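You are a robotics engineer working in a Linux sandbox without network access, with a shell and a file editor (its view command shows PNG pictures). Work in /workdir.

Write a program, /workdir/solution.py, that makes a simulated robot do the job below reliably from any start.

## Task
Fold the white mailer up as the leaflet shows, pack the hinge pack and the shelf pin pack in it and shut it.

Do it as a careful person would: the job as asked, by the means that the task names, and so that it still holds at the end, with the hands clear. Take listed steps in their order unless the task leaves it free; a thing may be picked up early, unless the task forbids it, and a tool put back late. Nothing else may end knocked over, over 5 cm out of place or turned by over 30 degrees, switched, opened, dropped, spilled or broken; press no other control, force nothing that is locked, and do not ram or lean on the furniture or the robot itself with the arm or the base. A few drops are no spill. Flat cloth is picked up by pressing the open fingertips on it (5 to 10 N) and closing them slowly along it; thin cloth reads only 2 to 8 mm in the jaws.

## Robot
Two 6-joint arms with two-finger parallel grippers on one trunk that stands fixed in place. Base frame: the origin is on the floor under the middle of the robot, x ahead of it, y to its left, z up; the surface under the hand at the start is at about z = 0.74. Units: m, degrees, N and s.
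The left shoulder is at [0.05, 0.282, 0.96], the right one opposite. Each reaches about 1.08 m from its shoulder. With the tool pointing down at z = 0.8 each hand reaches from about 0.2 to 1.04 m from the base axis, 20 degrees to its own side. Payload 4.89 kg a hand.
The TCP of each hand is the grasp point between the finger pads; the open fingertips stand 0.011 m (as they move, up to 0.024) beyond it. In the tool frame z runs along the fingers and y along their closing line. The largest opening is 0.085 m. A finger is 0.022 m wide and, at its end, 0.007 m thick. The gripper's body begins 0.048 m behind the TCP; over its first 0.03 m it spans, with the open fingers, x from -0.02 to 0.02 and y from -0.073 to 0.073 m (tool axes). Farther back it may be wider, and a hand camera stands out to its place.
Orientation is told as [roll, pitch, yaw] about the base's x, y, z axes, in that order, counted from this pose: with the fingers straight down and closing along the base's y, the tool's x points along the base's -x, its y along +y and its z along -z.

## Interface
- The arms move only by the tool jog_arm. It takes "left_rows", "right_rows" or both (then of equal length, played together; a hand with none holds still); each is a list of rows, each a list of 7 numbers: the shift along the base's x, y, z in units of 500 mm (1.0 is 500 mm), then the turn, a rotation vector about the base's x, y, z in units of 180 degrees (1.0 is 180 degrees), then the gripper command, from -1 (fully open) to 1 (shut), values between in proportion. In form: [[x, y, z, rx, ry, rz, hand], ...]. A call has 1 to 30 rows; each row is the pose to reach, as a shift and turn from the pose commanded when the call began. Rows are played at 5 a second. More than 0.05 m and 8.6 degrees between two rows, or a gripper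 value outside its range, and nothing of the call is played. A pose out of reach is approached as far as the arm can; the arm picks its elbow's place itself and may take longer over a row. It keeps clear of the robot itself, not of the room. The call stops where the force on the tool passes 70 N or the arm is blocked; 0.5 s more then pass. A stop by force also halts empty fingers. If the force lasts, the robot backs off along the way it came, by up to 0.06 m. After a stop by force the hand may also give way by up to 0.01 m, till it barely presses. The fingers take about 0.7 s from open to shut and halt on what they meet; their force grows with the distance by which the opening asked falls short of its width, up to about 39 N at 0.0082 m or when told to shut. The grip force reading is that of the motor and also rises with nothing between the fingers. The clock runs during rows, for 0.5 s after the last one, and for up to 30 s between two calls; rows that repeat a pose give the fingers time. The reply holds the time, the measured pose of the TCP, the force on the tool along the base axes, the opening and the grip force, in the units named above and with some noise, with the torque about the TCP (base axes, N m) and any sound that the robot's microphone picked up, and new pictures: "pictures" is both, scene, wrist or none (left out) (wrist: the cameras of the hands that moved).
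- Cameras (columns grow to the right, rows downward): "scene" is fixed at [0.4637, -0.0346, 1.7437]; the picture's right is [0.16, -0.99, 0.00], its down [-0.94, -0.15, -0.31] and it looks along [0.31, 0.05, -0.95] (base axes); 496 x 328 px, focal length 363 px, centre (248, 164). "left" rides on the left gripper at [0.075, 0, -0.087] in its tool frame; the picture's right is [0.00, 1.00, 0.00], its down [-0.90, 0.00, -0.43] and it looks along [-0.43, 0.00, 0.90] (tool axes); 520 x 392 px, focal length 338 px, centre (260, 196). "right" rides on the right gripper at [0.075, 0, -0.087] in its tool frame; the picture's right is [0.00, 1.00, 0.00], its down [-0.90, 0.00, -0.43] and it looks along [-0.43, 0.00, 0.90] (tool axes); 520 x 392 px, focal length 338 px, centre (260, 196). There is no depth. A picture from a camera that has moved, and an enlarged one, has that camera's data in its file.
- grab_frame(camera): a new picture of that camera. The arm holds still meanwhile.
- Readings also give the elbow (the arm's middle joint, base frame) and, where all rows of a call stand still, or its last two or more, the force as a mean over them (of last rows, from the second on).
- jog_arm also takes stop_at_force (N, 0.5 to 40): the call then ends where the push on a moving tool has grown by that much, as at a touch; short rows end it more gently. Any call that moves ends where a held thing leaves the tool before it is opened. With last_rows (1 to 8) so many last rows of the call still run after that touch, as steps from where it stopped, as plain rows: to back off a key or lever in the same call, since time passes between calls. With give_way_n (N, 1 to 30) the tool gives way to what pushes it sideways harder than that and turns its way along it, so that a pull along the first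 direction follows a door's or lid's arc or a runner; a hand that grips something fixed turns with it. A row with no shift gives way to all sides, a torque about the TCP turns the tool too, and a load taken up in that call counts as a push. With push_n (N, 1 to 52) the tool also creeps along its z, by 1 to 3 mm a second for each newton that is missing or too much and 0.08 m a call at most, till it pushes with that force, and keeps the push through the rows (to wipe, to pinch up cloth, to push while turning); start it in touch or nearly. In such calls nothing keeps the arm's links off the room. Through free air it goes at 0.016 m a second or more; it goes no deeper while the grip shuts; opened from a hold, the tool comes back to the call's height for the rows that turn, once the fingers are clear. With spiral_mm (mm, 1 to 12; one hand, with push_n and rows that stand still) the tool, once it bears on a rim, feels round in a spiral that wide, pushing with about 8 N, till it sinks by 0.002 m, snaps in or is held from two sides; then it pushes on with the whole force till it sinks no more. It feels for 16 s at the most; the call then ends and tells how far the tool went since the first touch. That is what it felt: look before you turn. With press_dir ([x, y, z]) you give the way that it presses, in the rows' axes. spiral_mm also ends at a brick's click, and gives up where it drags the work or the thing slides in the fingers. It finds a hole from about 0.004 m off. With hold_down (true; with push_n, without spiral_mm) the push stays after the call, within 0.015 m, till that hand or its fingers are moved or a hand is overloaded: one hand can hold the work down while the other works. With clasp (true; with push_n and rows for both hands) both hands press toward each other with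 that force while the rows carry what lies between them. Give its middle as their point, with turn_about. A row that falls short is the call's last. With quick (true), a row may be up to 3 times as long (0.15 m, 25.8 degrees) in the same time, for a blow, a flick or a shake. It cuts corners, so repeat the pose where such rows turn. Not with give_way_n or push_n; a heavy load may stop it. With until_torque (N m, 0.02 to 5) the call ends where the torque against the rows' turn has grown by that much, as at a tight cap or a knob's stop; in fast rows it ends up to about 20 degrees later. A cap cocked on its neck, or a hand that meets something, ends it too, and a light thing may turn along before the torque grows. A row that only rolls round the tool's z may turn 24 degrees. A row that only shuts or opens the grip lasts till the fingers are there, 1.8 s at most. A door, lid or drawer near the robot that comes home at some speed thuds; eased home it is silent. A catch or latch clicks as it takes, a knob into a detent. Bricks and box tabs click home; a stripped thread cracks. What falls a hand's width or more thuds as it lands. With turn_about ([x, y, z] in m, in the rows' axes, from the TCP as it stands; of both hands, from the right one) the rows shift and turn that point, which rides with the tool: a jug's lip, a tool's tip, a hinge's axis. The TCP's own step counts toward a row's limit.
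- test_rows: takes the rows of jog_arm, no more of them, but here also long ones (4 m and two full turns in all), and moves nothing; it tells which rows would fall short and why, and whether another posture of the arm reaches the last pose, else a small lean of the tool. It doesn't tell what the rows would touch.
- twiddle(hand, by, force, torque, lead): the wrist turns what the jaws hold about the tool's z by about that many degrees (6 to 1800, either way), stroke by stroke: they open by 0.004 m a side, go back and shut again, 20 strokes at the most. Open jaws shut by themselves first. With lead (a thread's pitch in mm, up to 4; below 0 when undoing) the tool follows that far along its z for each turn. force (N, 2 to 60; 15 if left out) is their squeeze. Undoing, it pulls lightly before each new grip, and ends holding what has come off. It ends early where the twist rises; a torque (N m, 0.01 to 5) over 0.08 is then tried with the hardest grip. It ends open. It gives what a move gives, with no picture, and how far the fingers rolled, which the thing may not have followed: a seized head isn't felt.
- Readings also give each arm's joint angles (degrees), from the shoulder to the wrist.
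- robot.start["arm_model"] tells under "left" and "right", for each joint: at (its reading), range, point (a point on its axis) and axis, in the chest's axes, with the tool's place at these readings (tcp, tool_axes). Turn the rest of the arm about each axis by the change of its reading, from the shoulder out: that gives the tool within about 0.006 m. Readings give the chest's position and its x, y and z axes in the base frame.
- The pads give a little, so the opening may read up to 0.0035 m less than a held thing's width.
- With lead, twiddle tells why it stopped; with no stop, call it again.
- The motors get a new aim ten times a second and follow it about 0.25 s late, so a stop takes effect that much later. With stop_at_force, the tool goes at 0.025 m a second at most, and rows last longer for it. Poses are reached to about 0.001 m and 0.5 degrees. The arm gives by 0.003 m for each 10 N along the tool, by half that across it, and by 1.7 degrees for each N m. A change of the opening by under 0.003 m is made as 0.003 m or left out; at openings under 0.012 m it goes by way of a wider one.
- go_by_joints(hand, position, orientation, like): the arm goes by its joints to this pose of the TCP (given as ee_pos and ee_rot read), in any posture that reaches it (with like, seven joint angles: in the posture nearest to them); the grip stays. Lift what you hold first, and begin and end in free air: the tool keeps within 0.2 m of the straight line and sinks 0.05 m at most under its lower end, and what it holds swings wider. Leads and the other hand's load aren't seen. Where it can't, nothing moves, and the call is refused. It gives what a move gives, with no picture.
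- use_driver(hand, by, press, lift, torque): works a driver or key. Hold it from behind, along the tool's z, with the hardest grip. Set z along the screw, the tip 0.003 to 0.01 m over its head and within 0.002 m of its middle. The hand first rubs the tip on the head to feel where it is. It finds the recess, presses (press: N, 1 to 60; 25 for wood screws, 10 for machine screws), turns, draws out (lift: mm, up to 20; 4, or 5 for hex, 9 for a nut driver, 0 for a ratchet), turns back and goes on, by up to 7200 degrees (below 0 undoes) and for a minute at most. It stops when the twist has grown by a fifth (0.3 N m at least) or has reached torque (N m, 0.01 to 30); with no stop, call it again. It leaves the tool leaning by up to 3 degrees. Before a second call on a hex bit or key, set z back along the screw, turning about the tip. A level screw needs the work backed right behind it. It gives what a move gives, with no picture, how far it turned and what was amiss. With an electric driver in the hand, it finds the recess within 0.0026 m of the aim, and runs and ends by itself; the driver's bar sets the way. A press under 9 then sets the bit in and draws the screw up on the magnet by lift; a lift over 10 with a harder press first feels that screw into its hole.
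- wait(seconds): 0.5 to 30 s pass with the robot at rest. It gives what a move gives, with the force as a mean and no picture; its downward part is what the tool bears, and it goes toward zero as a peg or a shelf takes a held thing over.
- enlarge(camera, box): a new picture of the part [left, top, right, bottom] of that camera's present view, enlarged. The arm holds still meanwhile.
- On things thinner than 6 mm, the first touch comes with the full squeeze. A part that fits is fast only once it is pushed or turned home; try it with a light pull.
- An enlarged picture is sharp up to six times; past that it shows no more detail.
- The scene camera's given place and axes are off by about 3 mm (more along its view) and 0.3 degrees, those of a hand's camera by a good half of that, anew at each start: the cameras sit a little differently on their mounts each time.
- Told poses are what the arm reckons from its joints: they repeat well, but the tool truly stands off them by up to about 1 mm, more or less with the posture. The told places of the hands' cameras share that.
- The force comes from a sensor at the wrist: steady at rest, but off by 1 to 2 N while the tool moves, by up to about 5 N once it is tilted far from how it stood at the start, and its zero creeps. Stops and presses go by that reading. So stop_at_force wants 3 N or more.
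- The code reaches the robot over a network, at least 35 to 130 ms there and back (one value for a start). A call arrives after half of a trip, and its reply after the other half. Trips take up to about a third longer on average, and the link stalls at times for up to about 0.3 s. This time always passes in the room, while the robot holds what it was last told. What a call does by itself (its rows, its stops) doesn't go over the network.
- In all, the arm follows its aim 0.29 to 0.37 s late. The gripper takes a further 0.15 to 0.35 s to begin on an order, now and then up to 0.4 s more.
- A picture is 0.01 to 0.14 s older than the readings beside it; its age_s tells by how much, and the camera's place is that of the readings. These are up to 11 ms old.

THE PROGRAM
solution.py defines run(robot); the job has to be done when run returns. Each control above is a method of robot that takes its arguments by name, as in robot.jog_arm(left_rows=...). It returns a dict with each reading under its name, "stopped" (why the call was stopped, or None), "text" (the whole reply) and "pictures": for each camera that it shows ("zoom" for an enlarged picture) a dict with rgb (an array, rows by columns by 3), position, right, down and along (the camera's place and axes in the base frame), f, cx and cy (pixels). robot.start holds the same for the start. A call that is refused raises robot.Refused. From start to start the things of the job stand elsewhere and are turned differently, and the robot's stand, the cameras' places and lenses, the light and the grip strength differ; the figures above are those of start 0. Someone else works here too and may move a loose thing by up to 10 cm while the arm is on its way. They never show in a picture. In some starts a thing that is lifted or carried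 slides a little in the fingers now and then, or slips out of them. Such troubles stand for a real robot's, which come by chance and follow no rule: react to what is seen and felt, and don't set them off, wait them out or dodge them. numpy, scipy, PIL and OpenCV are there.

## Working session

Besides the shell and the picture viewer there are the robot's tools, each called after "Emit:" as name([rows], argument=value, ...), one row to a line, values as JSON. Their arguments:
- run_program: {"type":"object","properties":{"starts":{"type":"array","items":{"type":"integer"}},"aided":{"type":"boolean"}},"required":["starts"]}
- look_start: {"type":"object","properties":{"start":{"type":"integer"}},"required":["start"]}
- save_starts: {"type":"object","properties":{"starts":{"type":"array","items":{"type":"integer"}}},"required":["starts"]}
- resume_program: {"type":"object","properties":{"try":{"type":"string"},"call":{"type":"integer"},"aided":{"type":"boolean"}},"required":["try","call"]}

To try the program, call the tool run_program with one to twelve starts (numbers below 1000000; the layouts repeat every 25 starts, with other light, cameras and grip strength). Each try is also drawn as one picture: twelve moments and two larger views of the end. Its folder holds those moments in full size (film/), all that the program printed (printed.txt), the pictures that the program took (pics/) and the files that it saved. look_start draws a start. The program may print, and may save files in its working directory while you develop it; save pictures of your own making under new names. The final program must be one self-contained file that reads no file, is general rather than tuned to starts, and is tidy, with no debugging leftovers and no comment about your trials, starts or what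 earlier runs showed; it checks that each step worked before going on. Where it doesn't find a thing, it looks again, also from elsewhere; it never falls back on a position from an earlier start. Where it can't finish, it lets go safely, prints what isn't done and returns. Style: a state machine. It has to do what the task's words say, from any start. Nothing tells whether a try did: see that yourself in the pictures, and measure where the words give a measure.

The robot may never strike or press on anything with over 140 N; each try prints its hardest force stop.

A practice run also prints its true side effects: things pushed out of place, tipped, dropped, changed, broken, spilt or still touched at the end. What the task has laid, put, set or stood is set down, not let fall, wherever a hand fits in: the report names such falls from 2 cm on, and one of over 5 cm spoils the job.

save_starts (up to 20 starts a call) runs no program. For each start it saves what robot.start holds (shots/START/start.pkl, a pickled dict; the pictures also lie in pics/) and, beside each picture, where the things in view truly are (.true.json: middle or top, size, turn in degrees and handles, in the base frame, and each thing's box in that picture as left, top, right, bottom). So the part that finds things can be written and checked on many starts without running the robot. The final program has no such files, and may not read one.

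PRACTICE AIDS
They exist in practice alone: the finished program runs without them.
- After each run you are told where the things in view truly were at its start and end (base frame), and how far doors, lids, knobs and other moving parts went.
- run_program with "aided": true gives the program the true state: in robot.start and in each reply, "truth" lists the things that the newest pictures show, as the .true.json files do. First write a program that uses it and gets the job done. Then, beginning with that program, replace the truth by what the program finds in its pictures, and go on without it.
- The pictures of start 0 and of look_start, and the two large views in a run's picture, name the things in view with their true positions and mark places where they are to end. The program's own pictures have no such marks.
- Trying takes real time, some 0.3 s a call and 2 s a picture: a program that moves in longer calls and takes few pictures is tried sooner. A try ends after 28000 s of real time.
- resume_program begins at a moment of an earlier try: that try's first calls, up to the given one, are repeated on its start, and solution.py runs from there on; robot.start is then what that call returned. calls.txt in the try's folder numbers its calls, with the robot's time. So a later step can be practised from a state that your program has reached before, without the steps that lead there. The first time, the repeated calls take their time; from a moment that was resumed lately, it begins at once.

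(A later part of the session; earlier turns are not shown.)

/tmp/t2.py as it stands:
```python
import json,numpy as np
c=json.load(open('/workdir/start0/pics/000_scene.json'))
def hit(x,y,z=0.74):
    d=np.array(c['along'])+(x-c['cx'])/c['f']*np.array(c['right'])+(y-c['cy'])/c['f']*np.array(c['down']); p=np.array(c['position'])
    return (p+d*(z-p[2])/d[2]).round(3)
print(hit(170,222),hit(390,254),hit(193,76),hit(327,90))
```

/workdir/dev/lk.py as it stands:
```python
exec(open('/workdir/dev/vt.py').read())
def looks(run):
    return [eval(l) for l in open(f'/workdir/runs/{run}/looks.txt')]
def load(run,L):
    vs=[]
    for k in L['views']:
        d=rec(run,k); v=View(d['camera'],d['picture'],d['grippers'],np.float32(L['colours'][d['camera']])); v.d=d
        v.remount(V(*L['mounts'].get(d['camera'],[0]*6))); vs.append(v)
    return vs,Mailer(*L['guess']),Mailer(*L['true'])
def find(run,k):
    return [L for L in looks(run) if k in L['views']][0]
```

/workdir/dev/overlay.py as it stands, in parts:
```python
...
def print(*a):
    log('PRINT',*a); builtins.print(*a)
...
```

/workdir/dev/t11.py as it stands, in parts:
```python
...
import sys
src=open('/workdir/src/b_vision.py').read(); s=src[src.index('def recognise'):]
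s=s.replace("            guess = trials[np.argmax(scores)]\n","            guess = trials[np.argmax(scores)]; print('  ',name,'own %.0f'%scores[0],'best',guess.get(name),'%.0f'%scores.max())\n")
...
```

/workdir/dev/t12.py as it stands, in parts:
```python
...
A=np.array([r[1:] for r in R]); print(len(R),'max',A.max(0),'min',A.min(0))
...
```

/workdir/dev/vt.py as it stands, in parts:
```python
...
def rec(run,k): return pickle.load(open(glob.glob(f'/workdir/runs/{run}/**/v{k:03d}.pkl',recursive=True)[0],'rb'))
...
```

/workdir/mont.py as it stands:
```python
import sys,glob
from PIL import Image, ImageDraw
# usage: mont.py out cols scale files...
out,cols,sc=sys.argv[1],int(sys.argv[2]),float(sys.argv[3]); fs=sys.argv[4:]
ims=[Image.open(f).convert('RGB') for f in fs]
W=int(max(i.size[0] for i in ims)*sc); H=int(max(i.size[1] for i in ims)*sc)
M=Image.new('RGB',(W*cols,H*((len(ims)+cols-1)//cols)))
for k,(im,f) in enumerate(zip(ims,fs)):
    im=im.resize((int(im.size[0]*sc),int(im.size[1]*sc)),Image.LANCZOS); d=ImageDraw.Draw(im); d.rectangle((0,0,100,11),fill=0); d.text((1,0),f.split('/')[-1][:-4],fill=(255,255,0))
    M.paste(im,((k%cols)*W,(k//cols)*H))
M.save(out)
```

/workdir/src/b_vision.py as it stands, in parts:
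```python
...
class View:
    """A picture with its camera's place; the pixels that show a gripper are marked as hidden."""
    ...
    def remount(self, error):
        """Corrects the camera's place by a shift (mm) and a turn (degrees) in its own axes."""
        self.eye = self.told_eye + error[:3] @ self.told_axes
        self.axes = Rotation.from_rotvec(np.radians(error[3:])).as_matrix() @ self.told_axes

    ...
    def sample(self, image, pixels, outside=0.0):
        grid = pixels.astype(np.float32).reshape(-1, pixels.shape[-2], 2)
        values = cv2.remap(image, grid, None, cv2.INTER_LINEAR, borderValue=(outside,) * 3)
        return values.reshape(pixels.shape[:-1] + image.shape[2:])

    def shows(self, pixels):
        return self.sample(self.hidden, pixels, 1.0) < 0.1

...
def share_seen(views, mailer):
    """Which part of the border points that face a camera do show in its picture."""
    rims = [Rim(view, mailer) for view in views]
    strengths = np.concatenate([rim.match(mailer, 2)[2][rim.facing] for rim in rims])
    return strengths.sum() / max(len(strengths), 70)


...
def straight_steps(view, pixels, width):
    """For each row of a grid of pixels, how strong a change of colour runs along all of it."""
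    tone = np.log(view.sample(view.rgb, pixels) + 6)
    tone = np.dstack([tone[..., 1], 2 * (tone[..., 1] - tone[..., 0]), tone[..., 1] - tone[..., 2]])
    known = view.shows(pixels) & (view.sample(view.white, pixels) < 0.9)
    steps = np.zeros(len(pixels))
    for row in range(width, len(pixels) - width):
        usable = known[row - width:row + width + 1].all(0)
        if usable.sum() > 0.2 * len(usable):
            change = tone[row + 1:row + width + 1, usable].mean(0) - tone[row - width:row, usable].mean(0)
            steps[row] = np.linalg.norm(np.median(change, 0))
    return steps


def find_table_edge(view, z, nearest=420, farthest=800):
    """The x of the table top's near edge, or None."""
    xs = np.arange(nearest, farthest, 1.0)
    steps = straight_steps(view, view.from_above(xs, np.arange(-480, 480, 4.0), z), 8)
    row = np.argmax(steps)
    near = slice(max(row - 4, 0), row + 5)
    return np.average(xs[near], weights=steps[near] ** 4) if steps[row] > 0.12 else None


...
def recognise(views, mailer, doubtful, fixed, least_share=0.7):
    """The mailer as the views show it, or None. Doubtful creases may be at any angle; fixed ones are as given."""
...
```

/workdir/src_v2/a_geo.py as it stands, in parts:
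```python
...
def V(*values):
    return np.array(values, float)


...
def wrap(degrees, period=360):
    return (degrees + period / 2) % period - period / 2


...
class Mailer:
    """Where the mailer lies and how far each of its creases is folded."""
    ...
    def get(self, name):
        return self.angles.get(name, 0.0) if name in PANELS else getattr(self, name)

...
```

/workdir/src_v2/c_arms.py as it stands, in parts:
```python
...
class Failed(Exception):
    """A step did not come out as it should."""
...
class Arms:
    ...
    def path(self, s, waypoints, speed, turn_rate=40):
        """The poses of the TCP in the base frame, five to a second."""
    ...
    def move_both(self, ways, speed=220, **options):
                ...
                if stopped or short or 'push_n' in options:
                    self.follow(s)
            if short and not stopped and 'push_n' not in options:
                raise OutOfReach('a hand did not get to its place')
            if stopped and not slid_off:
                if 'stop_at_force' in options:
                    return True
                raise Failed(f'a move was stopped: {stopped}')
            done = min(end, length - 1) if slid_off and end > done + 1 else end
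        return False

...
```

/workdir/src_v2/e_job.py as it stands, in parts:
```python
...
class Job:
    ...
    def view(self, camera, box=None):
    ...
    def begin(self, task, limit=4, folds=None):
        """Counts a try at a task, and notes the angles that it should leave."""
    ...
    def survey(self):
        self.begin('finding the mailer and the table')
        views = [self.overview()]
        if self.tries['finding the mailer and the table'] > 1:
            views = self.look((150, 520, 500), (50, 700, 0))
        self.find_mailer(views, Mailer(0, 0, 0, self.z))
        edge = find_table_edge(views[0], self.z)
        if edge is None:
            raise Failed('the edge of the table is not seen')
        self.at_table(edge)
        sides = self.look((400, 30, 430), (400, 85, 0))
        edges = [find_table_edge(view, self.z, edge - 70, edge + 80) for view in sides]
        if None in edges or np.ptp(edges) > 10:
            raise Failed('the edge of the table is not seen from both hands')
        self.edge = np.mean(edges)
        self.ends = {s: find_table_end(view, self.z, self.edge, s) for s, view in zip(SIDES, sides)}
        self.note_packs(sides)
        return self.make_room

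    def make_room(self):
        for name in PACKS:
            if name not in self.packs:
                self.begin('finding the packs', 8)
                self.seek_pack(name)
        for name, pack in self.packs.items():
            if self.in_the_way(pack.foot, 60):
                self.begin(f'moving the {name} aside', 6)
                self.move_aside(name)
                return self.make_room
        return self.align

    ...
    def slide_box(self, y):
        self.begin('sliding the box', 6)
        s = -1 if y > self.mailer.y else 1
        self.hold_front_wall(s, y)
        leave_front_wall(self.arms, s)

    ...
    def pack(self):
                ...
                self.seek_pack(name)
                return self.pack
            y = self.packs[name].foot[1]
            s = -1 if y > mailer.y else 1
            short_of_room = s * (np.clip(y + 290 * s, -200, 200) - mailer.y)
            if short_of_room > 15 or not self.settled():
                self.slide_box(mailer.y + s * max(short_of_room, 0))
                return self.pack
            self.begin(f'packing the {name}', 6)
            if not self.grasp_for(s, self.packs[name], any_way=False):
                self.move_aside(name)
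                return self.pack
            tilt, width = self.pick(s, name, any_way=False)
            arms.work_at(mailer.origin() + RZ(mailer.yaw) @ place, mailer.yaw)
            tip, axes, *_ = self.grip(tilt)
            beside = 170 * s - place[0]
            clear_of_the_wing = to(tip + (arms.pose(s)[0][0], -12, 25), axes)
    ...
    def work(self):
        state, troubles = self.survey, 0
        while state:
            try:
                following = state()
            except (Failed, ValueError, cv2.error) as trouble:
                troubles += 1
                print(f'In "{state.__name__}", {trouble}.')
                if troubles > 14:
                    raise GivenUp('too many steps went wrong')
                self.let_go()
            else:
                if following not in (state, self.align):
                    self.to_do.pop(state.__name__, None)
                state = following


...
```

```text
truly, parts that move: white mailer left inner wall turns from 90 (shut) to 0 (open) degrees: 0 at the start, 0 to 108.7 on the way, 87.2 at the end; white mailer left wall top turns from 90 (shut) to 0 (open) degrees: -0 at the start, -0 to 99.2 on the way, 92 at the end; white mailer left outer wall turns from 90 (shut) to 0 (open) degrees: -0 at the start, -0 to 90.5 on the way, 89.5 at the end; white mailer right front ear turns from 90 (shut) to 0 (open) degrees: -0 at the start, -34.6 to 163.2 on the way, 89.4 at the end; white mailer left back ear turns from 90 (shut) to 0 (open) degrees: 0 at the start, -6.1 to 162.3 on the way, 89.4 at the end; white mailer left front ear turns from 90 (shut) to 0 (open) degrees: -0 at the start, -34.6 to 165 on the way, 89.4 at the end; white mailer front wall turns from 90 (shut) to 0 (open) degrees: 0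 at the start, -2.5 to 148.4 on the way, 89.1 at the end; white mailer left lid wing turns from 90 (shut) to 0 (open) degrees: 0 at the start, 0 to 166.6 on the way, 96.8 at the end
The mailer is folded, packed and shut.

start 1039: the program ran to its end; ended at 595 s after 291 calls; force stops 0; side effects: none; picture: runs/072_start1039/film.png
truly, at the start (base frame, m): white mailer middle [0.871, 0.059, 0.741], turned 116.0 degrees; hinge pack middle [0.863, 0.273, 0.749], turned 118.0 degrees; white mailer inside top [0.868, 0.057, 0.743], turned 116.0 degrees; shelf pin pack middle [0.832, -0.308, 0.749], turned 62.0 degrees; white mailer right lid wing middle [0.685, 0.085, 0.741], turned to 0.0 degrees (shut 90.0, open 0.0); white mailer right inner wall middle [0.79, 0.223, 0.741], turned to 0.0 degrees (shut 90.0, open 0.0); white mailer right back ear middle [0.751, 0.13, 0.741], turned to 0.0 degrees (shut 90.0, open 0.0); white mailer right wall top middle [0.802, 0.197, 0.741], turned to -0.0 degrees (shut 90.0, open 0.0); white mailer tuck flap middle [0.668, -0.042, 0.741], turned to -0.0 degrees (shut 90.0, open 0.0); white mailer right outer wall middle [0.816, 0.171, 0.741], turned to -0.0 degrees (shut 90.0, open 0.0); white mailer lid middle [0.733, -0.01, 0.741], turned to -0.0 degrees (shut 90.0, open 0.0); white mailer left lid wing middle [0.779, -0.105, 0.741], turned to 0.0 degrees (shut 90.0, open 0.0); white mailer right front ear middle [0.888, 0.198, 0.741], turned to -0.0 degrees (shut 90.0, open 0.0); white mailer back wall middle [0.801, 0.024, 0.741], turned to -0.0 degrees (shut 90.0, open 0.0)
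truly, at the end (base frame, m): white mailer middle [0.696, -0.003, 0.741], turned -94.0 degrees; hinge pack middle [0.702, 0.025, 0.752], turned 176.0 degrees; white mailer right wall top middle [0.689, -0.098, 0.794], turned to 92.0 degrees (shut 90.0, open 0.0); white mailer lid middle [0.697, -0.003, 0.792], turned to 91.3 degrees (shut 90.0, open 0.0); white mailer right lid wing middle [0.69, -0.088, 0.773], turned to 95.0 degrees (shut 90.0, open 0.0); white mailer right inner wall middle [0.689, -0.094, 0.769], turned to 87.2 degrees (shut 90.0, open 0.0); white mailer right outer wall middle [0.689, -0.101, 0.768], turned to 89.5 degrees (shut 90.0, open 0.0); white mailer left wall top middle [0.703, 0.092, 0.794], turned to 94.0 degrees (shut 90.0, open 0.0); white mailer front wall middle [0.645, 0.001, 0.768], turned to 89.2 degrees (shut 90.0, open 0.0); white mailer tuck flap middle [0.648, 0.001, 0.767], turned to 88.2 degrees (shut 90.0, open 0.0); white mailer left front ear middle [0.674, 0.094, 0.767], turned to 89.4 degrees (shut 90.0, open 0.0); white mailer back wall middle [0.747, -0.007, 0.768], turned to 91.3 degrees (shut 90.0, open 0.0); white mailer left lid wing middle [0.703, 0.082, 0.773], turned to 95.1 degrees (shut 90.0, open 0.0); white mailer left inner wall middle [0.703, 0.088, 0.768], turned to 85.2 degrees (shut 90.0, open 0.0); white mailer left outer wall middle [0.704, 0.095, 0.768], turned to 89.5 degrees (shut 90.0, open 0.0)
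truly, parts that move: white mailer right lid wing turns from 90 (shut) to 0 (open) degrees: 0 at the start, 0 to 162.9 on the way, 95 at the end; white mailer right inner wall turns from 90 (shut) to 0 (open) degrees: 0 at the start, 0 to 109 on the way, 87.2 at the end; white mailer right back ear turns from 90 (shut) to 0 (open) degrees: 0 at the start, -6.5 to 161.6 on the way, 89.4 at the end; white mailer right wall top turns from 90 (shut) to 0 (open) degrees: -0 at the start, -0 to 98.4 on the way, 92 at the end; white mailer tuck flap turns from 90 (shut) to 0 (open) degrees: -0 at the start, -5.2 to 118.9 on the way, 88.2 at the end; white mailer right outer wall turns from 90 (shut) to 0 (open) degrees: -0 at the start, -0 to 90.5 on the way, 89.5 at the end; white mailer lid turns from 90 (shut) to 0 (open) degrees: -0 at the start, -28.9 to 91.4 on the way, 91.3 at the end; white mailer left lid wing turns from 90 (shut) to 0 (open) degrees: 0 at the start, 0 to 163 on the way, 95.1 at the end
In "pack", the hinge pack is not between the fingers.
The mailer is folded, packed and shut.
```

```bash
cd /workdir && ls runs/072_start1031/pics | grep png | tr '\n' ' '; cd runs/072_start1031/pics; python3 /workdir/mont.py /workdir/pics/m.png 3 1 002_scene.png 004_left.png 005_right.png $(ls *.png | sed -n '7,9p'); cat /workdir/dev/vt.py; cat 004_left.json | head -c 600
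```

```text
000_left.png 000_right.png 000_scene.png 002_scene.png 004_left.png 005_right.png 008_scene.png 010_left.png 011_right.png 014_left.png 015_right.png 017_scene.png 019_left.png 020_right.png 023_left.png 024_right.png 026_scene.png 028_left.png 029_right.png 032_left.png 033_right.png import pickle,glob,time
for f in ('a_geo','b_vision'): exec(open(f'/workdir/src/{f}.py').read())
np.set_printoptions(precision=1,suppress=True,linewidth=200)
def rec(run,k): return pickle.load(open(glob.glob(f'/workdir/runs/{run}/**/v{k:03d}.pkl',recursive=True)[0],'rb'))
def view(run,k,tc=None):
    d=rec(run,k); v=View(d['camera'],d['picture'],d['grippers'],tc); v.d=d; return v
def draw(v,m=None,packs=(),reach=2,sc=1):
    im=cv2.resize(v.rgb.astype(np.uint8),None,fx=sc,fy=sc); hid=cv2.resize(v.hidden,None,fx=sc,fy=sc)>0.5; im[hid]=im[hid]//2+(0,0,90)
    if m is not None:
        r=Rim(v,m); px,_=r.project(m); st=r.match(m,reach)[2]
        for p,s in zip(px,st): cv2.circle(im,tuple(int(x) for x in np.round((p+.5)*sc-.5)),1,(0,200,0) if s>.5 else (255,0,0),-1)
    for p in packs:
        if p is not None:
            for q in v.project(p.corners()): cv2.circle(im,tuple(int(x) for x in np.round((q+.5)*sc-.5)),2,(0,0,255),-1)
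    return im
def save(ims,cols,name='/workdir/pics/m.png',scale=1):
    h=max(i.shape[0] for i in ims); w=max(i.shape[1] for i in ims)
    ims=[np.pad(i,((0,h-i.shape[0]),(0,w-i.shape[1]),(0,0))) for i in ims]; ims+=[ims[0]*0]*(-len(ims)%cols)
    im=np.vstack([np.hstack(ims[i:i+cols]) for i in range(0,len(ims),cols)])
    cv2.imwrite(name,cv2.resize(im,None,fx=scale,fy=scale,interpolation=cv2.INTER_AREA)[...,::-1])

def agreement(views, mailer, reach=2):
    rims = [Rim(view, mailer) for view in views]
    st = np.concatenate([rim.match(mailer, reach)[2][rim.facing] for rim in rims])
    return len(st), st.sum()
{"position": [0.5851, 0.4, 1.1705], "right": [0.0021, 1.0, 0.004], "down": [0.9437, -0.0033, 0.3309], "along": [0.3309, 0.003, -0.9437], "f": 338.4, "cx": 260.0, "cy": 196.0, "age_s": 0.035}
```

View /workdir/pics/m.png

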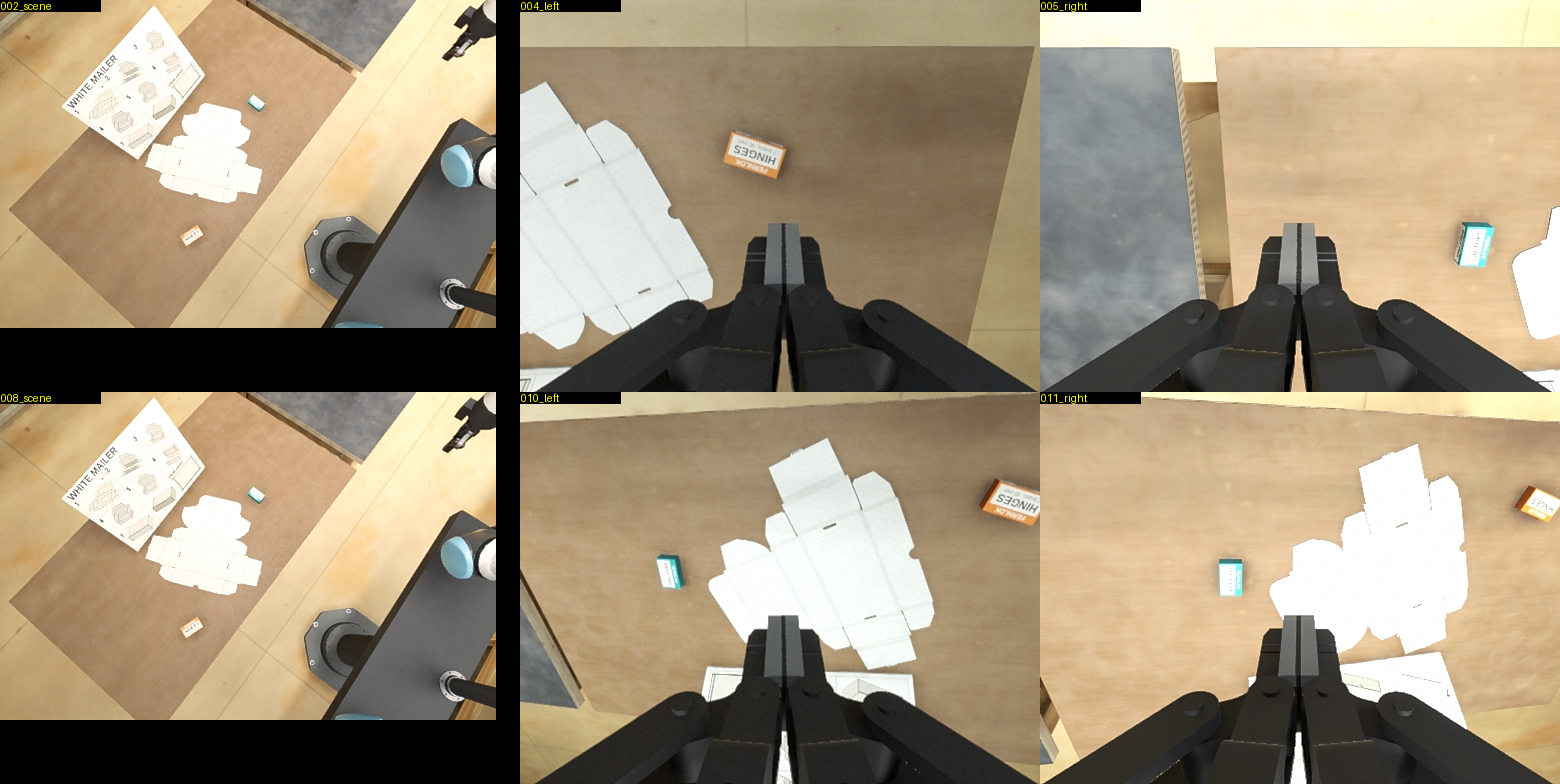

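```bash
cd /workdir && ls runs/072_start1034/pics | grep png | awk -F_ '$1>190' | tr '\n' ' '; echo; sed -n '170,300p' runs/072_start1034/calls.txt | awk '{printf "%s:%s%s ", $1, substr($4,1,1), ($4=="grab_frame"||$4=="enlarge")?"@"$2:""}'; echo; ls runs/072_start1035/pics | grep png | awk -F_ '$1>190' | tr '\n' ' '
```

```text
205_left.png 206_right.png 211_left.png 213_left.png 223_left.png 224_right.png 226_scene.png 227_zoom.png 229_left.png 230_right.png 235_left.png 237_left.png 240_left.png 241_right.png 246_left.png 250_left.png 251_right.png 256_left.png 258_left.png 267_left.png 268_right.png 270_scene.png 271_zoom.png 273_left.png 274_right.png 279_left.png 281_left.png 290_left.png 291_right.png 294_scene.png 295_zoom.png 297_left.png 298_right.png 303_left.png 305_left.png 318_left.png 319_right.png 324_right.png 326_right.png 338_left.png 339_right.png 351_left.png 352_right.png 364_left.png 365_right.png 380_left.png 381_right.png 393_left.png 394_right.png 
170:j 171:g@386.5 172:g@386.6 173:t 174:t 175:j 176:j 177:g@394.8 178:j 179:g@396.1 180:j 181:j 182:j 183:j 184:j 185:j 186:j 187:g@412.4 188:g@412.5 189:j 190:g@415.8 191:e@415.9 192:j 193:g@418.9 194:g@419.0 195:t 196:t 197:j 198:j 199:g@423.1 200:j 201:g@424.4 202:j 203:j 204:g@429.6 205:g@429.6 206:t 207:t 208:j 209:j 210:g@433.5 211:j 212:j 213:g@438.5 214:g@438.6 215:t 216:t 217:j 218:j 219:g@442.2 220:j 221:g@443.5 222:j 223:j 224:j 225:j 226:j 227:j 228:j 229:j 230:g@457.0 231:g@457.1 232:j 233:g@460.5 234:e@460.6 235:j 236:g@463.8 237:g@463.9 238:t 239:t 240:j 241:j 242:g@467.6 243:j 244:g@468.9 245:j 246:j 247:j 248:j 249:j 250:j 251:j 252:j 253:g@482.6 254:g@482.7 255:j 256:g@486.1 257:e@486.2 258:j 259:g@489.2 260:g@489.3 261:t 262:t 263:j 264:j 265:g@493.0 266:j 267:g@494.3 268:j 269:j 270:j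 271:j 272:j 273:j 274:j 275:j 276:j 277:j 278:j 279:g@513.5 280:g@513.6 281:t 282:t 283:j 284:j 285:g@517.7 286:j 287:g@519.0 288:j 289:j 290:j 291:j 292:j 293:j 294:j 295:j 296:j 297:j 298:j 299:g@538.8 300:g@538.9 
197_left.png 198_right.png 204_left.png 206_left.png 211_left.png 212_right.png 214_scene.png 215_zoom.png 216_zoom.png 217_zoom.png 219_left.png 220_right.png 225_left.png 227_left.png 240_left.png 241_right.png 246_right.png 248_right.png 261_left.png 262_right.png 274_left.png 275_right.png 287_left.png 288_right.png 303_left.png 304_right.png 317_left.png 318_right.png 
```

```bash
cd /workdir/runs/072_start1034/pics && python3 /workdir/mont.py /workdir/pics/m.png 5 0.6 211_left.png 213_left.png 226_scene.png 227_zoom.png 235_left.png 237_left.png 246_left.png 256_left.png 258_left.png 271_zoom.png 279_left.png 281_left.png 295_zoom.png 303_left.png 305_left.png ../../072_start1035/pics/{204_left,206_left,214_scene,225_left,227_left}.png
```

```text
(no output)
```

View /workdir/pics/m.png

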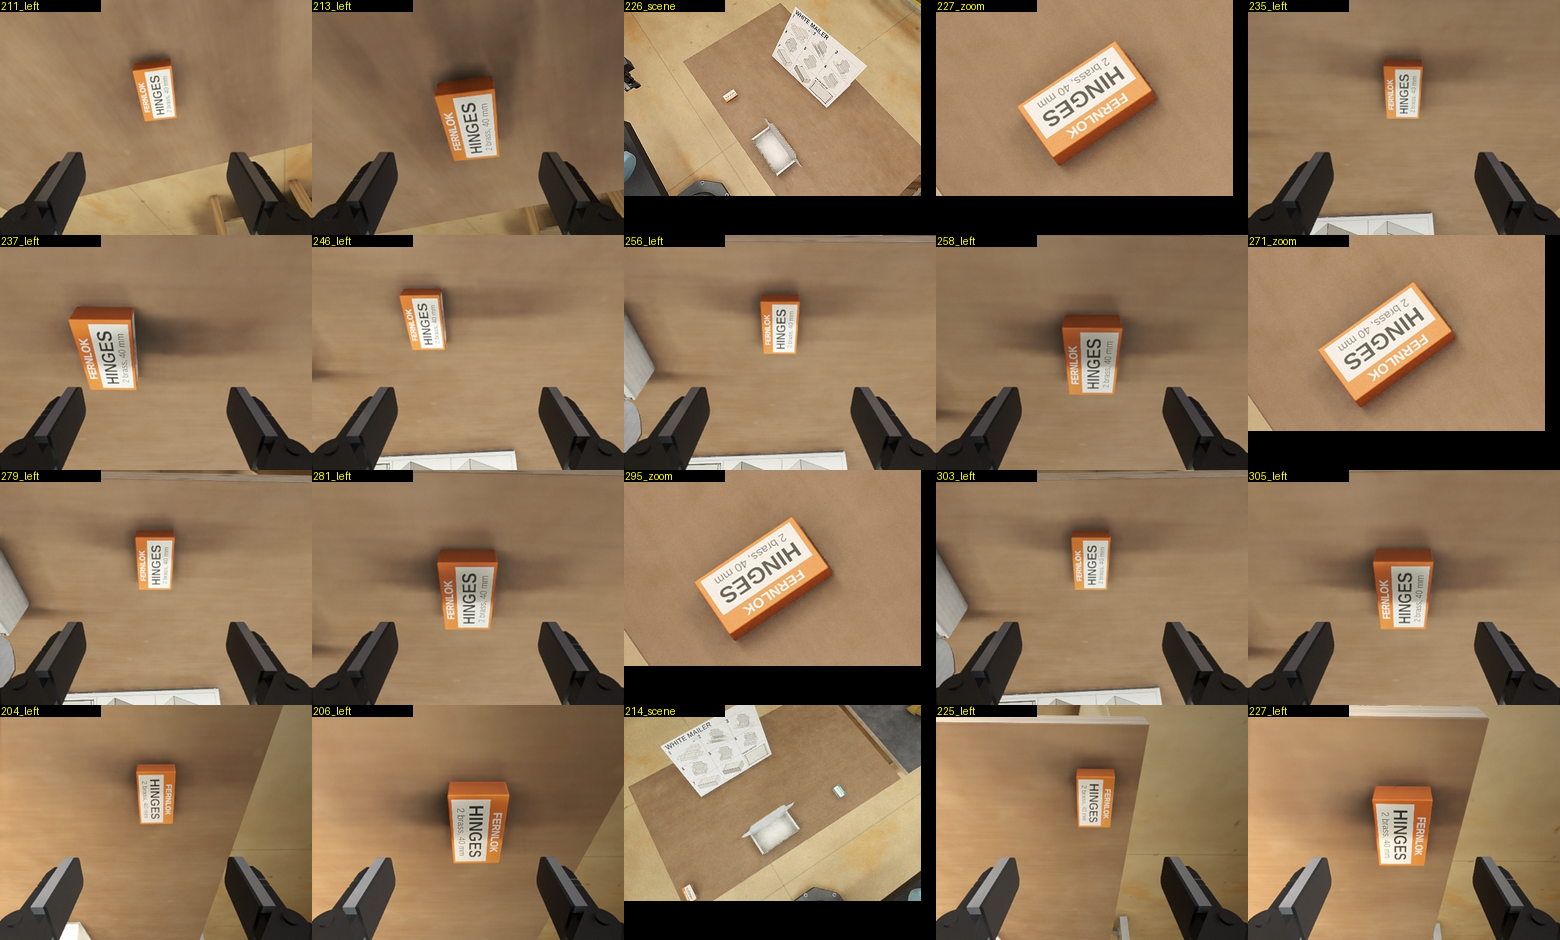

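```bash
cd /workdir && grep -h 'left the tool' runs/*/log.txt | grep -E 'carry|set_down|pick' | cut -c1-230 | tail -22; grep -h 'left the tool' runs/*/log.txt | grep -vE 'carry|set_down|pick' | grep -oE '\[[a-z_]+:[0-9]+\]|[a-z_]+:[0-9]+' | cut -d: -f1 | sort | uniq -c; sed -n '180,187p;222,230p;245,253p' runs/072_start1034/calls.txt | tr '\n' ';'
```

```text
[200 375s carry:1197<pack:1445] r:140.8,-10.2,77.8 F 0.5,0.6,-0.4 w19.6 g2 | bw=89 fw=89 lfe=89 liw=86 low=90 lwt=94 lid=1 riw=86 rlw=1 row=90 rwt=93 tf=-1 @-28,-3,-2 y-89 STOP stopped in row 7 (right hand): the held thing left th
     10 l
      9 lock_side
      4 r
     15 shut
     15 shut_lid
      7 side_walls
180 397.3 s jog_arm;181 398.9 s jog_arm;182 401.3 s jog_arm;183 402.2 s jog_arm;184 406.8 s jog_arm;185 409.6 s jog_arm;186 412.4 s jog_arm;187 412.4 s grab_frame;222 444.7 s jog_arm;223 446.4 s jog_arm;224 448.8 s jog_arm;225 449.7 s jog_arm;226 450.3 s jog_arm;227 452.0 s jog_arm;228 454.6 s jog_arm;229 456.9 s jog_arm;230 457.0 s grab_frame;245 470.1 s jog_arm;246 471.7 s jog_arm;247 474.1 s jog_arm;248 475.1 s jog_arm;249 475.7 s jog_arm;250 477.4 s jog_arm;251 480.2 s jog_arm;252 482.6 s jog_arm;253 482.6 s grab_frame;
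```

```bash
cd /workdir && grep -l 'is not between the fingers' runs/*/printed.txt | tr '\n' ' '; echo; for f in $(grep -l 'pack is not between the fingers' runs/*/log.txt); do echo "== $f"; grep -B4 'pack is not between the fingers' $f | cut -c1-70 ; done | head -70; grep -h 'left the tool' runs/*/log.txt | grep carry | sed 's/.*STOP//'
```

```text
runs/043_start9/printed.txt runs/053_start14/printed.txt runs/065_start17/printed.txt runs/069_start1008/printed.txt runs/071_start1018/printed.txt runs/071_start1023/printed.txt runs/072_start1034/printed.txt runs/072_start1039/printed.txt 
== runs/043_start9/log.txt
PACK hinge 70 (array([1.2, 0.2]), 0.2, 40.0) ([0.638, 0.025, 0.76], -1
[236 418s pick:1112<pack:1340] r:-0.2,-1.3,28.9 F 0.9,0.3,-0.9 w44.5 |
[237 420s pick:1113<pack:1340] r:-0.6,1.2,6.7 F 0.5,0.2,-0.7 w44.5 | b
[238 432s pick:1115<pack:1340] r:-0.9,1.5,7.1 F 0.9,0.2,-0.7 w27.2 | b
PRINT In "pack", the hinge pack is not between the fingers.
== runs/065_start17/log.txt
PACK shelf 33 (array([  1.3, -28. ]), -0.4, 18.0) ([0.758, -0.349, 0.7
[176 344s pick:1186<pack:1440] r:-0.0,-1.6,29.3 F 0.0,0.0,0.0 w61.9 g0
[177 346s pick:1187<pack:1440] r:-0.0,1.9,6.6 F -0.6,-0.1,0.7 w61.9 g0
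[178 348s pick:1189<pack:1440] r:-0.2,2.0,6.9 F -0.0,0.1,-0.4 w0.0 g20
PRINT In "pack", the shelf pin pack is not between the fingers.
--
[198 372s pick:1189<pack:1440] r:-0.3,1.5,8.3 F 0.5,0.2,-0.4 w36.0 g24
[199 373s carry:1197<pick:1191] r:-0.1,1.6,33.4 F 0.0,-0.1,-0.7 w36.0 
[200 375s carry:1197<pack:1445] r:140.8,-10.2,77.8 F 0.5,0.6,-0.4 w19.
[201 376s carry:1197<pack:1445] r:140.9,-10.3,77.6 F -0.1,0.5,-0.6 w0.
PRINT In "pack", the shelf pin pack is not between the fingers.
 stopped in row 7 (right hand): the held thing left the tool; the comma
```

```bash
cd /workdir && python3 - <<'E'
def sub(p,a,b):
    s=open(p).read(); assert s.count(a)==1,(p,a,s.count(a)); open(p,'w').write(s.replace(a,b))
b='src/b_vision.py'
sub(b,'''    """For each row of a grid of pixels, how strong a change of colour runs along all of it."""''',
 '''    """For each row of a grid of pixels that leads off the table, how strong a change of colour runs along it."""''')
sub(b,'''    known = view.shows(pixels) & (view.sample(view.white, pixels) < 0.9)
''','''    shown, bare = view.shows(pixels), view.sample(view.white, pixels) < 0.9
''')
sub(b,'''        usable = known[row - width:row + width + 1].all(0)
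''','''        usable = shown[row - width:row + width + 1].all(0) & bare[row - width:row - width // 2].all(0)
''')
sub(b,'''    xs = np.arange(nearest, farthest, 1.0)
''','''    xs = np.arange(farthest, nearest, -1.0)
''')
sub('src/c_arms.py','''            done = min(end, length - 1) if slid_off and end > done + 1 else end
''','''            done = max(done + 1, end - 1) if slid_off else end
''')
e='src/e_job.py'
sub(e,'''        edges = [find_table_edge(view, self.z, edge - 70, edge + 80) for view in sides]
        if None in edges or np.ptp(edges) > 10:
            raise Failed('the edge of the table is not seen from both hands')
        self.edge = np.mean(edges)
''','''        edges = [x for x in (find_table_edge(view, self.z, edge - 70, edge + 80) for view in sides) if x]
        if len(edges) < 2 or np.ptp(edges) > 10:
            edges = [x for x in edges if abs(x - edge) < 15]
        if not edges:
            raise Failed('no two views agree on the edge of the table')
        self.edge = np.mean(edges)
''')
s=open(e).read()
s=s.replace("self.begin('finding the packs', 8)","self.begin('finding the packs', 16)").replace("self.begin(f'moving the {name} aside', 6)","self.begin(f'moving the {name} aside', 10)").replace("self.begin(f'packing the {name}', 6)","self.begin(f'packing the {name}', 12)").replace("self.begin('sliding the box', 6)","self.begin('sliding the box', 12)").replace("troubles > 14","troubles > 24")
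open(e,'w').write(s)
E
./mk.sh; ls shots | wc -l; cat dev/vis.py | head -60
```

```text
68

def agreement(views, mailer, reach=2):
    rims = [Rim(view, mailer) for view in views]
    st = np.concatenate([rim.match(mailer, reach)[2][rim.facing] for rim in rims])
    return len(st), st.sum()
```

Emit:
save_starts(starts=[3000,3001,3002,3003,3004,3005,3006,3007,3008,3009,3010,3011,3012,3013,3014,3015,3016,3017,3018,3019])

```text
shots/3000: start.pkl, pics/000_scene.true.json, pics/000_right.true.json, pics/000_left.true.json
shots/3001: start.pkl, pics/000_scene.true.json, pics/000_right.true.json, pics/000_left.true.json
shots/3002: start.pkl, pics/000_scene.true.json, pics/000_right.true.json, pics/000_left.true.json
shots/3003: start.pkl, pics/000_scene.true.json, pics/000_right.true.json, pics/000_left.true.json
shots/3004: start.pkl, pics/000_scene.true.json, pics/000_right.true.json, pics/000_left.true.json
shots/3005: start.pkl, pics/000_scene.true.json, pics/000_right.true.json, pics/000_left.true.json
shots/3006: start.pkl, pics/000_scene.true.json, pics/000_right.true.json, pics/000_left.true.json
shots/3007: start.pkl, pics/000_scene.true.json, pics/000_right.true.json, pics/000_left.true.json
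shots/3008: start.pkl, pics/000_scene.true.json, pics/000_right.true.json, pics/000_left.true.json
shots/3009: start.pkl, pics/000_scene.true.json, pics/000_right.true.json, pics/000_left.true.json
shots/3010: start.pkl, pics/000_scene.true.json, pics/000_right.true.json, pics/000_left.true.json
shots/3011: start.pkl, pics/000_scene.true.json, pics/000_right.true.json, pics/000_left.true.json
shots/3012: start.pkl, pics/000_scene.true.json, pics/000_right.true.json, pics/000_left.true.json
shots/3013: start.pkl, pics/000_scene.true.json, pics/000_right.true.json, pics/000_left.true.json
shots/3014: start.pkl, pics/000_scene.true.json, pics/000_right.true.json, pics/000_left.true.json
shots/3015: start.pkl, pics/000_scene.true.json, pics/000_right.true.json, pics/000_left.true.json
shots/3016: start.pkl, pics/000_scene.true.json, pics/000_right.true.json, pics/000_left.true.json
shots/3017: start.pkl, pics/000_scene.true.json, pics/000_right.true.json, pics/000_left.true.json
shots/3018: start.pkl, pics/000_scene.true.json, pics/000_right.true.json, pics/000_left.true.json
shots/3019: start.pkl, pics/000_scene.true.json, pics/000_right.true.json, pics/000_left.true.json
```

```bash
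cd /workdir && cat > dev/t15.py <<'E'
exec(open('/workdir/dev/vt.py').read())
import os
rows=[]
for d in sorted(glob.glob('/workdir/shots/*')):
    st=pickle.load(open(d+'/start.pkl','rb'))
    for cam,p in st['pictures'].items():
        v=View(cam,p); w=v.rgb[(v.white>0.9)]
        rows.append((int(os.path.basename(d)),cam,*v.table_colour,(v.rgb.min(2)>250).mean()*100))
for run in sorted(glob.glob('/workdir/runs/069_*')+glob.glob('/workdir/runs/07[12]_*')):
    for cam,k in (('scene',2),('left',4),('right',5)):
        import json
        j=json.load(open(f'{run}/pics/{k:03d}_{cam}.json')); j['rgb']=cv2.imread(f'{run}/pics/{k:03d}_{cam}.png')[...,::-1]
        v=View(cam,j); rows.append((int(run.split('start')[1]),cam,*v.table_colour,(v.rgb.min(2)>250).mean()*100))
for cam in ('scene','left','right'):
    R=[r for r in rows if r[1]==cam]; A=np.array([r[2:] for r in R]); n=np.array([r[0] for r in R])
    np.set_printoptions(precision=2)
    print(cam,len(A))
    for name,x in (('red',A[:,0]),('b/r',A[:,2]/A[:,0]),('g/r',A[:,1]/A[:,0])):
        o=np.argsort(x); print('  ',name,np.percentile(x,[0,5,50,95,100]),'low',n[o[:4]],'high',n[o[-4:]])
print([ (r[1],np.round(r[2:5])) for r in rows if r[0] in (1031,1014)])
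E
python3 dev/t15.py
```

```text
Traceback (most recent call last):
  File "/workdir/dev/t15.py", line 12, in <module>
    j=json.load(open(f'{run}/pics/{k:03d}_{cam}.json')); j['rgb']=cv2.imread(f'{run}/pics/{k:03d}_{cam}.png')[...,::-1]
                ~~~~^^^^^^^^^^^^^^^^^^^^^^^^^^^^^^^^^^
FileNotFoundError: [Errno 2] No such file or directory: '/workdir/runs/072_start1028/pics/004_left.json'
```

```bash
cd /workdir && sed -i "s|j=json.load(open(f'{run}/pics/{k:03d}_{cam}.json')); j\['rgb'\]=cv2.imread(f'{run}/pics/{k:03d}_{cam}.png')\[...,::-1\]|f=sorted(glob.glob(f'{run}/pics/*_{cam}.png'))[1]; j=json.load(open(f[:-3]+'json')); j['rgb']=cv2.imread(f)[...,::-1]|" dev/t15.py && python3 dev/t15.py; ls runs/072_start1028/pics | head -14 | tr '\n' ' '
```

```text
scene 120
   red [116.67 130.88 155.09 184.16 211.87] low [  22 3009 1021 3008] high [  61   42 1031   39]
   b/r [0.48 0.51 0.59 0.68 0.81] low [43  9 15  3] high [1025 3009    6   25]
   g/r [0.73 0.74 0.81 0.86 0.94] low [15 39 40 14] high [   7   28   25 3009]
left 120
   red [ 30.61 119.29 154.23 182.86 197.23] low [   9   65   67 3017] high [  38 3010 1035   42]
   b/r [0.4  0.5  0.59 0.7  1.08] low [1014   44   19    8] high [  65    9 3017   67]
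   g/r [0.65 0.74 0.81 0.88 1.01] low [  44 1014   47    8] high [  13    9 3017   67]
right 120
   red [ 22.5  124.95 153.71 179.67 228.02] low [  10   44 3012   43] high [  33   61   19 1031]
   b/r [0.38 0.5  0.58 0.68 1.1 ] low [  43 3013    3   33] high [1036 1025   25   44]
   g/r [0.72 0.75 0.8  0.86 0.98] low [3013   37    8   43] high [3012   25 1036   44]
[('scene', array([162., 132.,  93.], dtype=float32)), ('left', array([179., 118.,  71.], dtype=float32)), ('right', array([154., 122.,  83.], dtype=float32)), ('scene', array([206., 167., 128.], dtype=float32)), ('left', array([155., 134., 103.], dtype=float32)), ('right', array([228., 196., 154.], dtype=float32))]
000_left.json 000_left.png 000_right.json 000_right.png 000_scene.json 000_scene.png 002_scene.json 002_scene.png 005_left.json 005_left.png 006_right.json 006_right.png 010_left.json 010_left.png 
```

```bash
cd /workdir && cat dev/t2.py; cat dev/overlay.py | head -70
```

```text
exec(open('/workdir/dev/lk.py').read())
import sys,os
from multiprocessing import Pool
def one(a):
    run,L=a; vs,g,t=load(run,L)
    m=recognise(vs,g,L['doubtful'],set(L['fixed']))
    if m is None: return f"{run} {L['views']} None"
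    e,n=agreement(vs,m); d=V(m.x-t.x,m.y-t.y,wrap(m.yaw-t.yaw))
    bad=[f'{k}={m.get(k):.0f}/{t.get(k):.0f}' for k in t.angles if abs(m.get(k)-t.get(k))>6 and k in L['fresh']]
    if bad or n/e<0.88 or abs(d).max()>2.5: return f"{run} {L['views']} {n/e:.2f} {d.round(1)} {bad}"
jobs=[(os.path.basename(r),L) for p in sys.argv[1:] for r in sorted(glob.glob('/workdir/runs/'+p+'_*')) if os.path.exists(r+'/looks.txt') for L in looks(os.path.basename(r)) if L['guess'][4]]
with Pool(2) as p:
    for r in p.imap(one,jobs):
        if r: print(r)
print(len(jobs))
import builtins, pickle, sys, os
np.set_printoptions(precision=1, suppress=True, linewidth=200)
def log(*a):
    with open('log.txt','a') as f: builtins.print(*a,file=f)
def print(*a):
    log('PRINT',*a); builtins.print(*a)
TRUTH={}; SEEN=[]; COUNT=[0]; PICS=[0]
def _note(r):
    if 'truth' in r:
        SEEN[:]=[t['name'].replace('white mailer','').strip() for t in r['truth']]
        for n,t in zip(SEEN,r['truth']): TRUTH[n]=t
def _short(n): return ''.join(x[0] for x in n.split()) if n!='lid' else 'lid'
def true_pose():
    t=TRUTH.get('')
    if t is None: return None
    return V(*t['centre'])*1000,t['yaw'],'' in SEEN
def _ang(self):
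    o=' '.join(f"{_short(n)}={TRUTH[n]['now']:.0f}" for n in sorted(SEEN) if 'now' in TRUTH[n] and abs(TRUTH[n]['now'])>0.4)
    p=true_pose()
    if p and p[2]:
        d=(p[0]-self.origin)@self.axes; o+=f" @{d[0]:.0f},{d[1]:.0f},{d[2]:.0f} y{p[1]:.0f}"+(f" tilt{TRUTH['']['tilt']}" if TRUTH[''].get('tilt') else '')
    return o
_call=Arms.call
def _logged(self,control,**k):
    if not COUNT[0]: _note(self.robot.start)
    r=_call(self,control,**k); _note(r); COUNT[0]+=1
    f=sys._getframe(1); where=[]
    while f:
        if f.f_code.co_name not in ('move','move_both','<dictcomp>','<listcomp>','wait') and len(where)<2: where.append(f'{f.f_code.co_name}:{f.f_lineno}')
        f=f.f_back
    g=lambda v:','.join(f'{x:.1f}' for x in v)
    if control in ('jog_arm','wait'):
        hs=[s for s in SIDES if SIDES[s]+'_rows' in k or np.linalg.norm(self.reply[SIDES[s]+'_contact_force'])>7]
        log(f"[{COUNT[0]} {r['clock']:.0f}s {'<'.join(where)}]",*[f"{SIDES[s][0]}:{g(self.tip(s))} F {g(V(*r[SIDES[s]+'_contact_force'])@self.axes)} w{self.opening(s):.1f} g{r[SIDES[s]+'_finger_force']:.0f}" for s in hs],'|',_ang(self),*(['STOP',r['stopped'][:70]] if r['stopped'] else []),*(['HEARD',r['heard']] if r.get('heard') else []),*(['FELLSHORT'] if 'fell short' in r['text'] or 'short by' in r['text'] else []))
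    if control=='test_rows': log(f"[{COUNT[0]} test_rows]",{k:v for k,v in r.items() if k!='truth'} if 'VERB' in globals() else r['text'][:100])
    if control in ('grab_frame','enlarge'):
        PICS[0]+=1
        with open(f'v{PICS[0]:03d}.pkl','wb') as fh: pickle.dump(dict(camera=k['camera'],control=control,picture=r['pictures']['zoom' if control=='enlarge' else k['camera']],grippers=self.grippers(k['camera']),truth={n:TRUTH[n] for n in SEEN},known=dict(TRUTH),where=where,call=COUNT[0]),fh)
    return r
Arms.call=_logged
USE_TRUTH=False
_recognise=recognise
def true_mailer(m):
    t=TRUTH.get(''); ang=dict(m.angles)
    for n in PANELS:
        if n in FRESH and 'now' in TRUTH[n] and (n in ang or abs(TRUTH[n]['now'])>3): ang[n]=TRUTH[n]['now']
    if '' not in FRESH: return Mailer(m.x,m.y,m.yaw,m.z,ang)
    return Mailer(t['centre'][0]*1000,t['centre'][1]*1000,t['yaw'],m.z,ang)
FRESH=set()
_view=Job.view
def _v(self,camera,box=None):
    v=_view(self,camera,box)
    if camera!='right': FRESH.clear()
    FRESH.update(SEEN); v.number=PICS[0]; return v
Job.view=_v
def recognise(views,mailer,doubtful,fixed,**k):
    m=_recognise(views,mailer,doubtful,fixed,**k); t=true_mailer(m or mailer)
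    with open('looks.txt','a') as f: f.write(repr(dict(views=[v.number for v in views],guess=(float(mailer.x),float(mailer.y),float(mailer.yaw),float(mailer.z),{k:float(v) for k,v in mailer.angles.items()}),doubtful=list(doubtful),fixed=sorted(fixed),true=(float(t.x),float(t.y),float(t.yaw),float(t.z),{k:float(v) for k,v in t.angles.items()}),fresh=sorted(FRESH),mounts={k:[float(x) for x in v] for k,v in JOB[0].mounts.items()},colours={k:[float(x) for x in v] for k,v in JOB[0].table_colours.items()}))+'\n')
    if m is None: log('LOOK',[v.number for v in views],'none')
    else:
        e,n=agreement(views,m)
        log('LOOK',[v.number for v in views],f'{n/e:.2f}/{e} err',V(m.x-t.x,m.y-t.y,wrap(m.yaw-t.yaw)),'guess',V(mailer.x-t.x,mailer.y-t.y,wrap(mailer.yaw-t.yaw)),*[f'{_short(k)}={m.get(k):.0f}/{t.get(k):.0f}' for k in t.angles if k in doubtful or abs(m.get(k)-t.get(k))>3],'' if '' in FRESH else 'nobase')
    return t if USE_TRUTH and mailer.angles else m
_find_pack=find_pack
def find_pack(view,name,z,wanted):
    p=_find_pack(view,name,z,wanted); t=TRUTH.get(name)
    if p or name in SEEN: log('PACK',name[:5],view.number,'none' if p is None else (p.foot[:2]-1000*V(*t['centre'][:2]) if t else '?',t and round(float(wrap(p.yaw-t['yaw'],180)),1),float(p.size[2])),t and (t['centre'],t['yaw'],t.get('tilt')))
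    return p
JOB=[None]
_begin=Job.begin
```

```bash
cd /workdir && cat > dev/st.py <<'E'
exec(open('/workdir/dev/lk.py').read())
import sys,os
from multiprocessing import Pool
KINDS={'same':(None,0,0),'bright':((235,203,162),0,1),'dark':((100,80,58),0,4),'warm':((180,114,64),0.5,2),'cold':((140,130,112),0.5,2),'blur':(None,1.1,3),'hot':((232,165,100),0.5,1),'icy':((200,190,165),0.5,1)}
def changed(picture,colour,kind,seed=0):
    target,blur,noise=KINDS[kind]; p=dict(picture); rgb=p['rgb'].astype(np.float32); colour=np.float32(colour)
    gain=np.float32(target)/colour if target else 1
    if blur: rgb=cv2.GaussianBlur(rgb,(0,0),blur)
    rgb=rgb*gain+np.random.default_rng(seed).normal(0,noise,rgb.shape)
    p['rgb']=np.clip(rgb,0,255).astype(np.uint8); return p,colour*gain
def sload(run,L,kind):
    vs=[]
    for k in L['views']:
        d=rec(run,k); p,c=changed(d['picture'],L['colours'][d['camera']],kind,k); v=View(d['camera'],p,d['grippers'],c); v.d=d
        v.remount(V(*L['mounts'].get(d['camera'],[0]*6))); vs.append(v)
    return vs,Mailer(*L['guess']),Mailer(*L['true'])
def runs(patterns): return [os.path.basename(r) for p in patterns for r in sorted(glob.glob('/workdir/runs/'+p+'*')) if os.path.exists(r+'/looks.txt')]
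E
cat > dev/s2.py <<'E'
exec(open('/workdir/dev/st.py').read())
def one(a):
    run,L,kind=a; vs,g,t=sload(run,L,kind)
    if not L['mounts']: vs=vs[:1]
    m=recognise(vs,g,L['doubtful'],set(L['fixed']))
    if m is None: return kind,0,f"{kind} {run} {L['views']} None"
    s=share_seen(vs,m) if L['mounts'] else 1; d=V(m.x-t.x,m.y-t.y,wrap(m.yaw-t.yaw))
    bad=[f'{k}={m.get(k):.0f}/{t.get(k):.0f}' for k in t.angles if abs(m.get(k)-t.get(k))>7 and k in L['fresh']]
    return kind,s,(f"{kind} {run} {L['views']} {s:.2f} {d.round(1)} {bad}" if bad or s<0.75 or abs(d).max()>(2.5 if L['mounts'] else 7) else None)
for kind in sys.argv[1].split(','):
    jobs=[(r,L,kind) for r in runs(sys.argv[2:]) for L in looks(r)]
    with Pool(2) as p: R=p.map(one,jobs,4)
    out=[r[2] for r in R if r[2]]; print(kind,len(R),'shares',np.sort([r[1] for r in R])[:6]*100,'bad',len(out)); print(*out[:10],sep='\n',flush=True)
E
ls -d runs/068* runs/070* | wc -l; time python3 dev/s2.py bright,warm 068_start7 070
```

```text
10
bright 117 shares [80.4 80.7 81.3 81.6 81.8 81.9] bad 9
bright 068_start75 [49, 50] 0.88 [ 0.   3.1 -0.2] []
bright 068_start77 [52, 53] 0.90 [ 0.3  3.6 -0.1] []
bright 068_start78 [36, 37] 0.89 [-1.4  2.6 -0.3] []
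bright 068_start78 [40, 41] 0.88 [-1.3  2.9 -0.4] []
bright 068_start78 [48, 49] 0.86 [ 0.8  3.8 -0.5] []
bright 070_start1008 [23, 24] 0.80 [1.3 1.2 0.3] ['left front ear=99/92']
bright 070_start1008 [33, 34] 0.81 [0.  3.  0.3] []
bright 070_start1014 [44, 45] 0.86 [-0.   2.8 -0.7] []
bright 070_start1014 [56, 57] 0.82 [ 1.2  3.4 -0.9] ['lid=77/91', 'tuck flap=100/88']
warm 117 shares [88.1 88.8 89.3 89.5 89.8 90.3] bad 2
warm 070_start1008 [29, 30] 0.90 [-0.2  2.9  0.1] []
warm 070_start1014 [56, 57] 0.88 [ 0.4  2.7 -0.7] []
real	3m8.312s
user	6m3.309s
sys	0m0.992s
```

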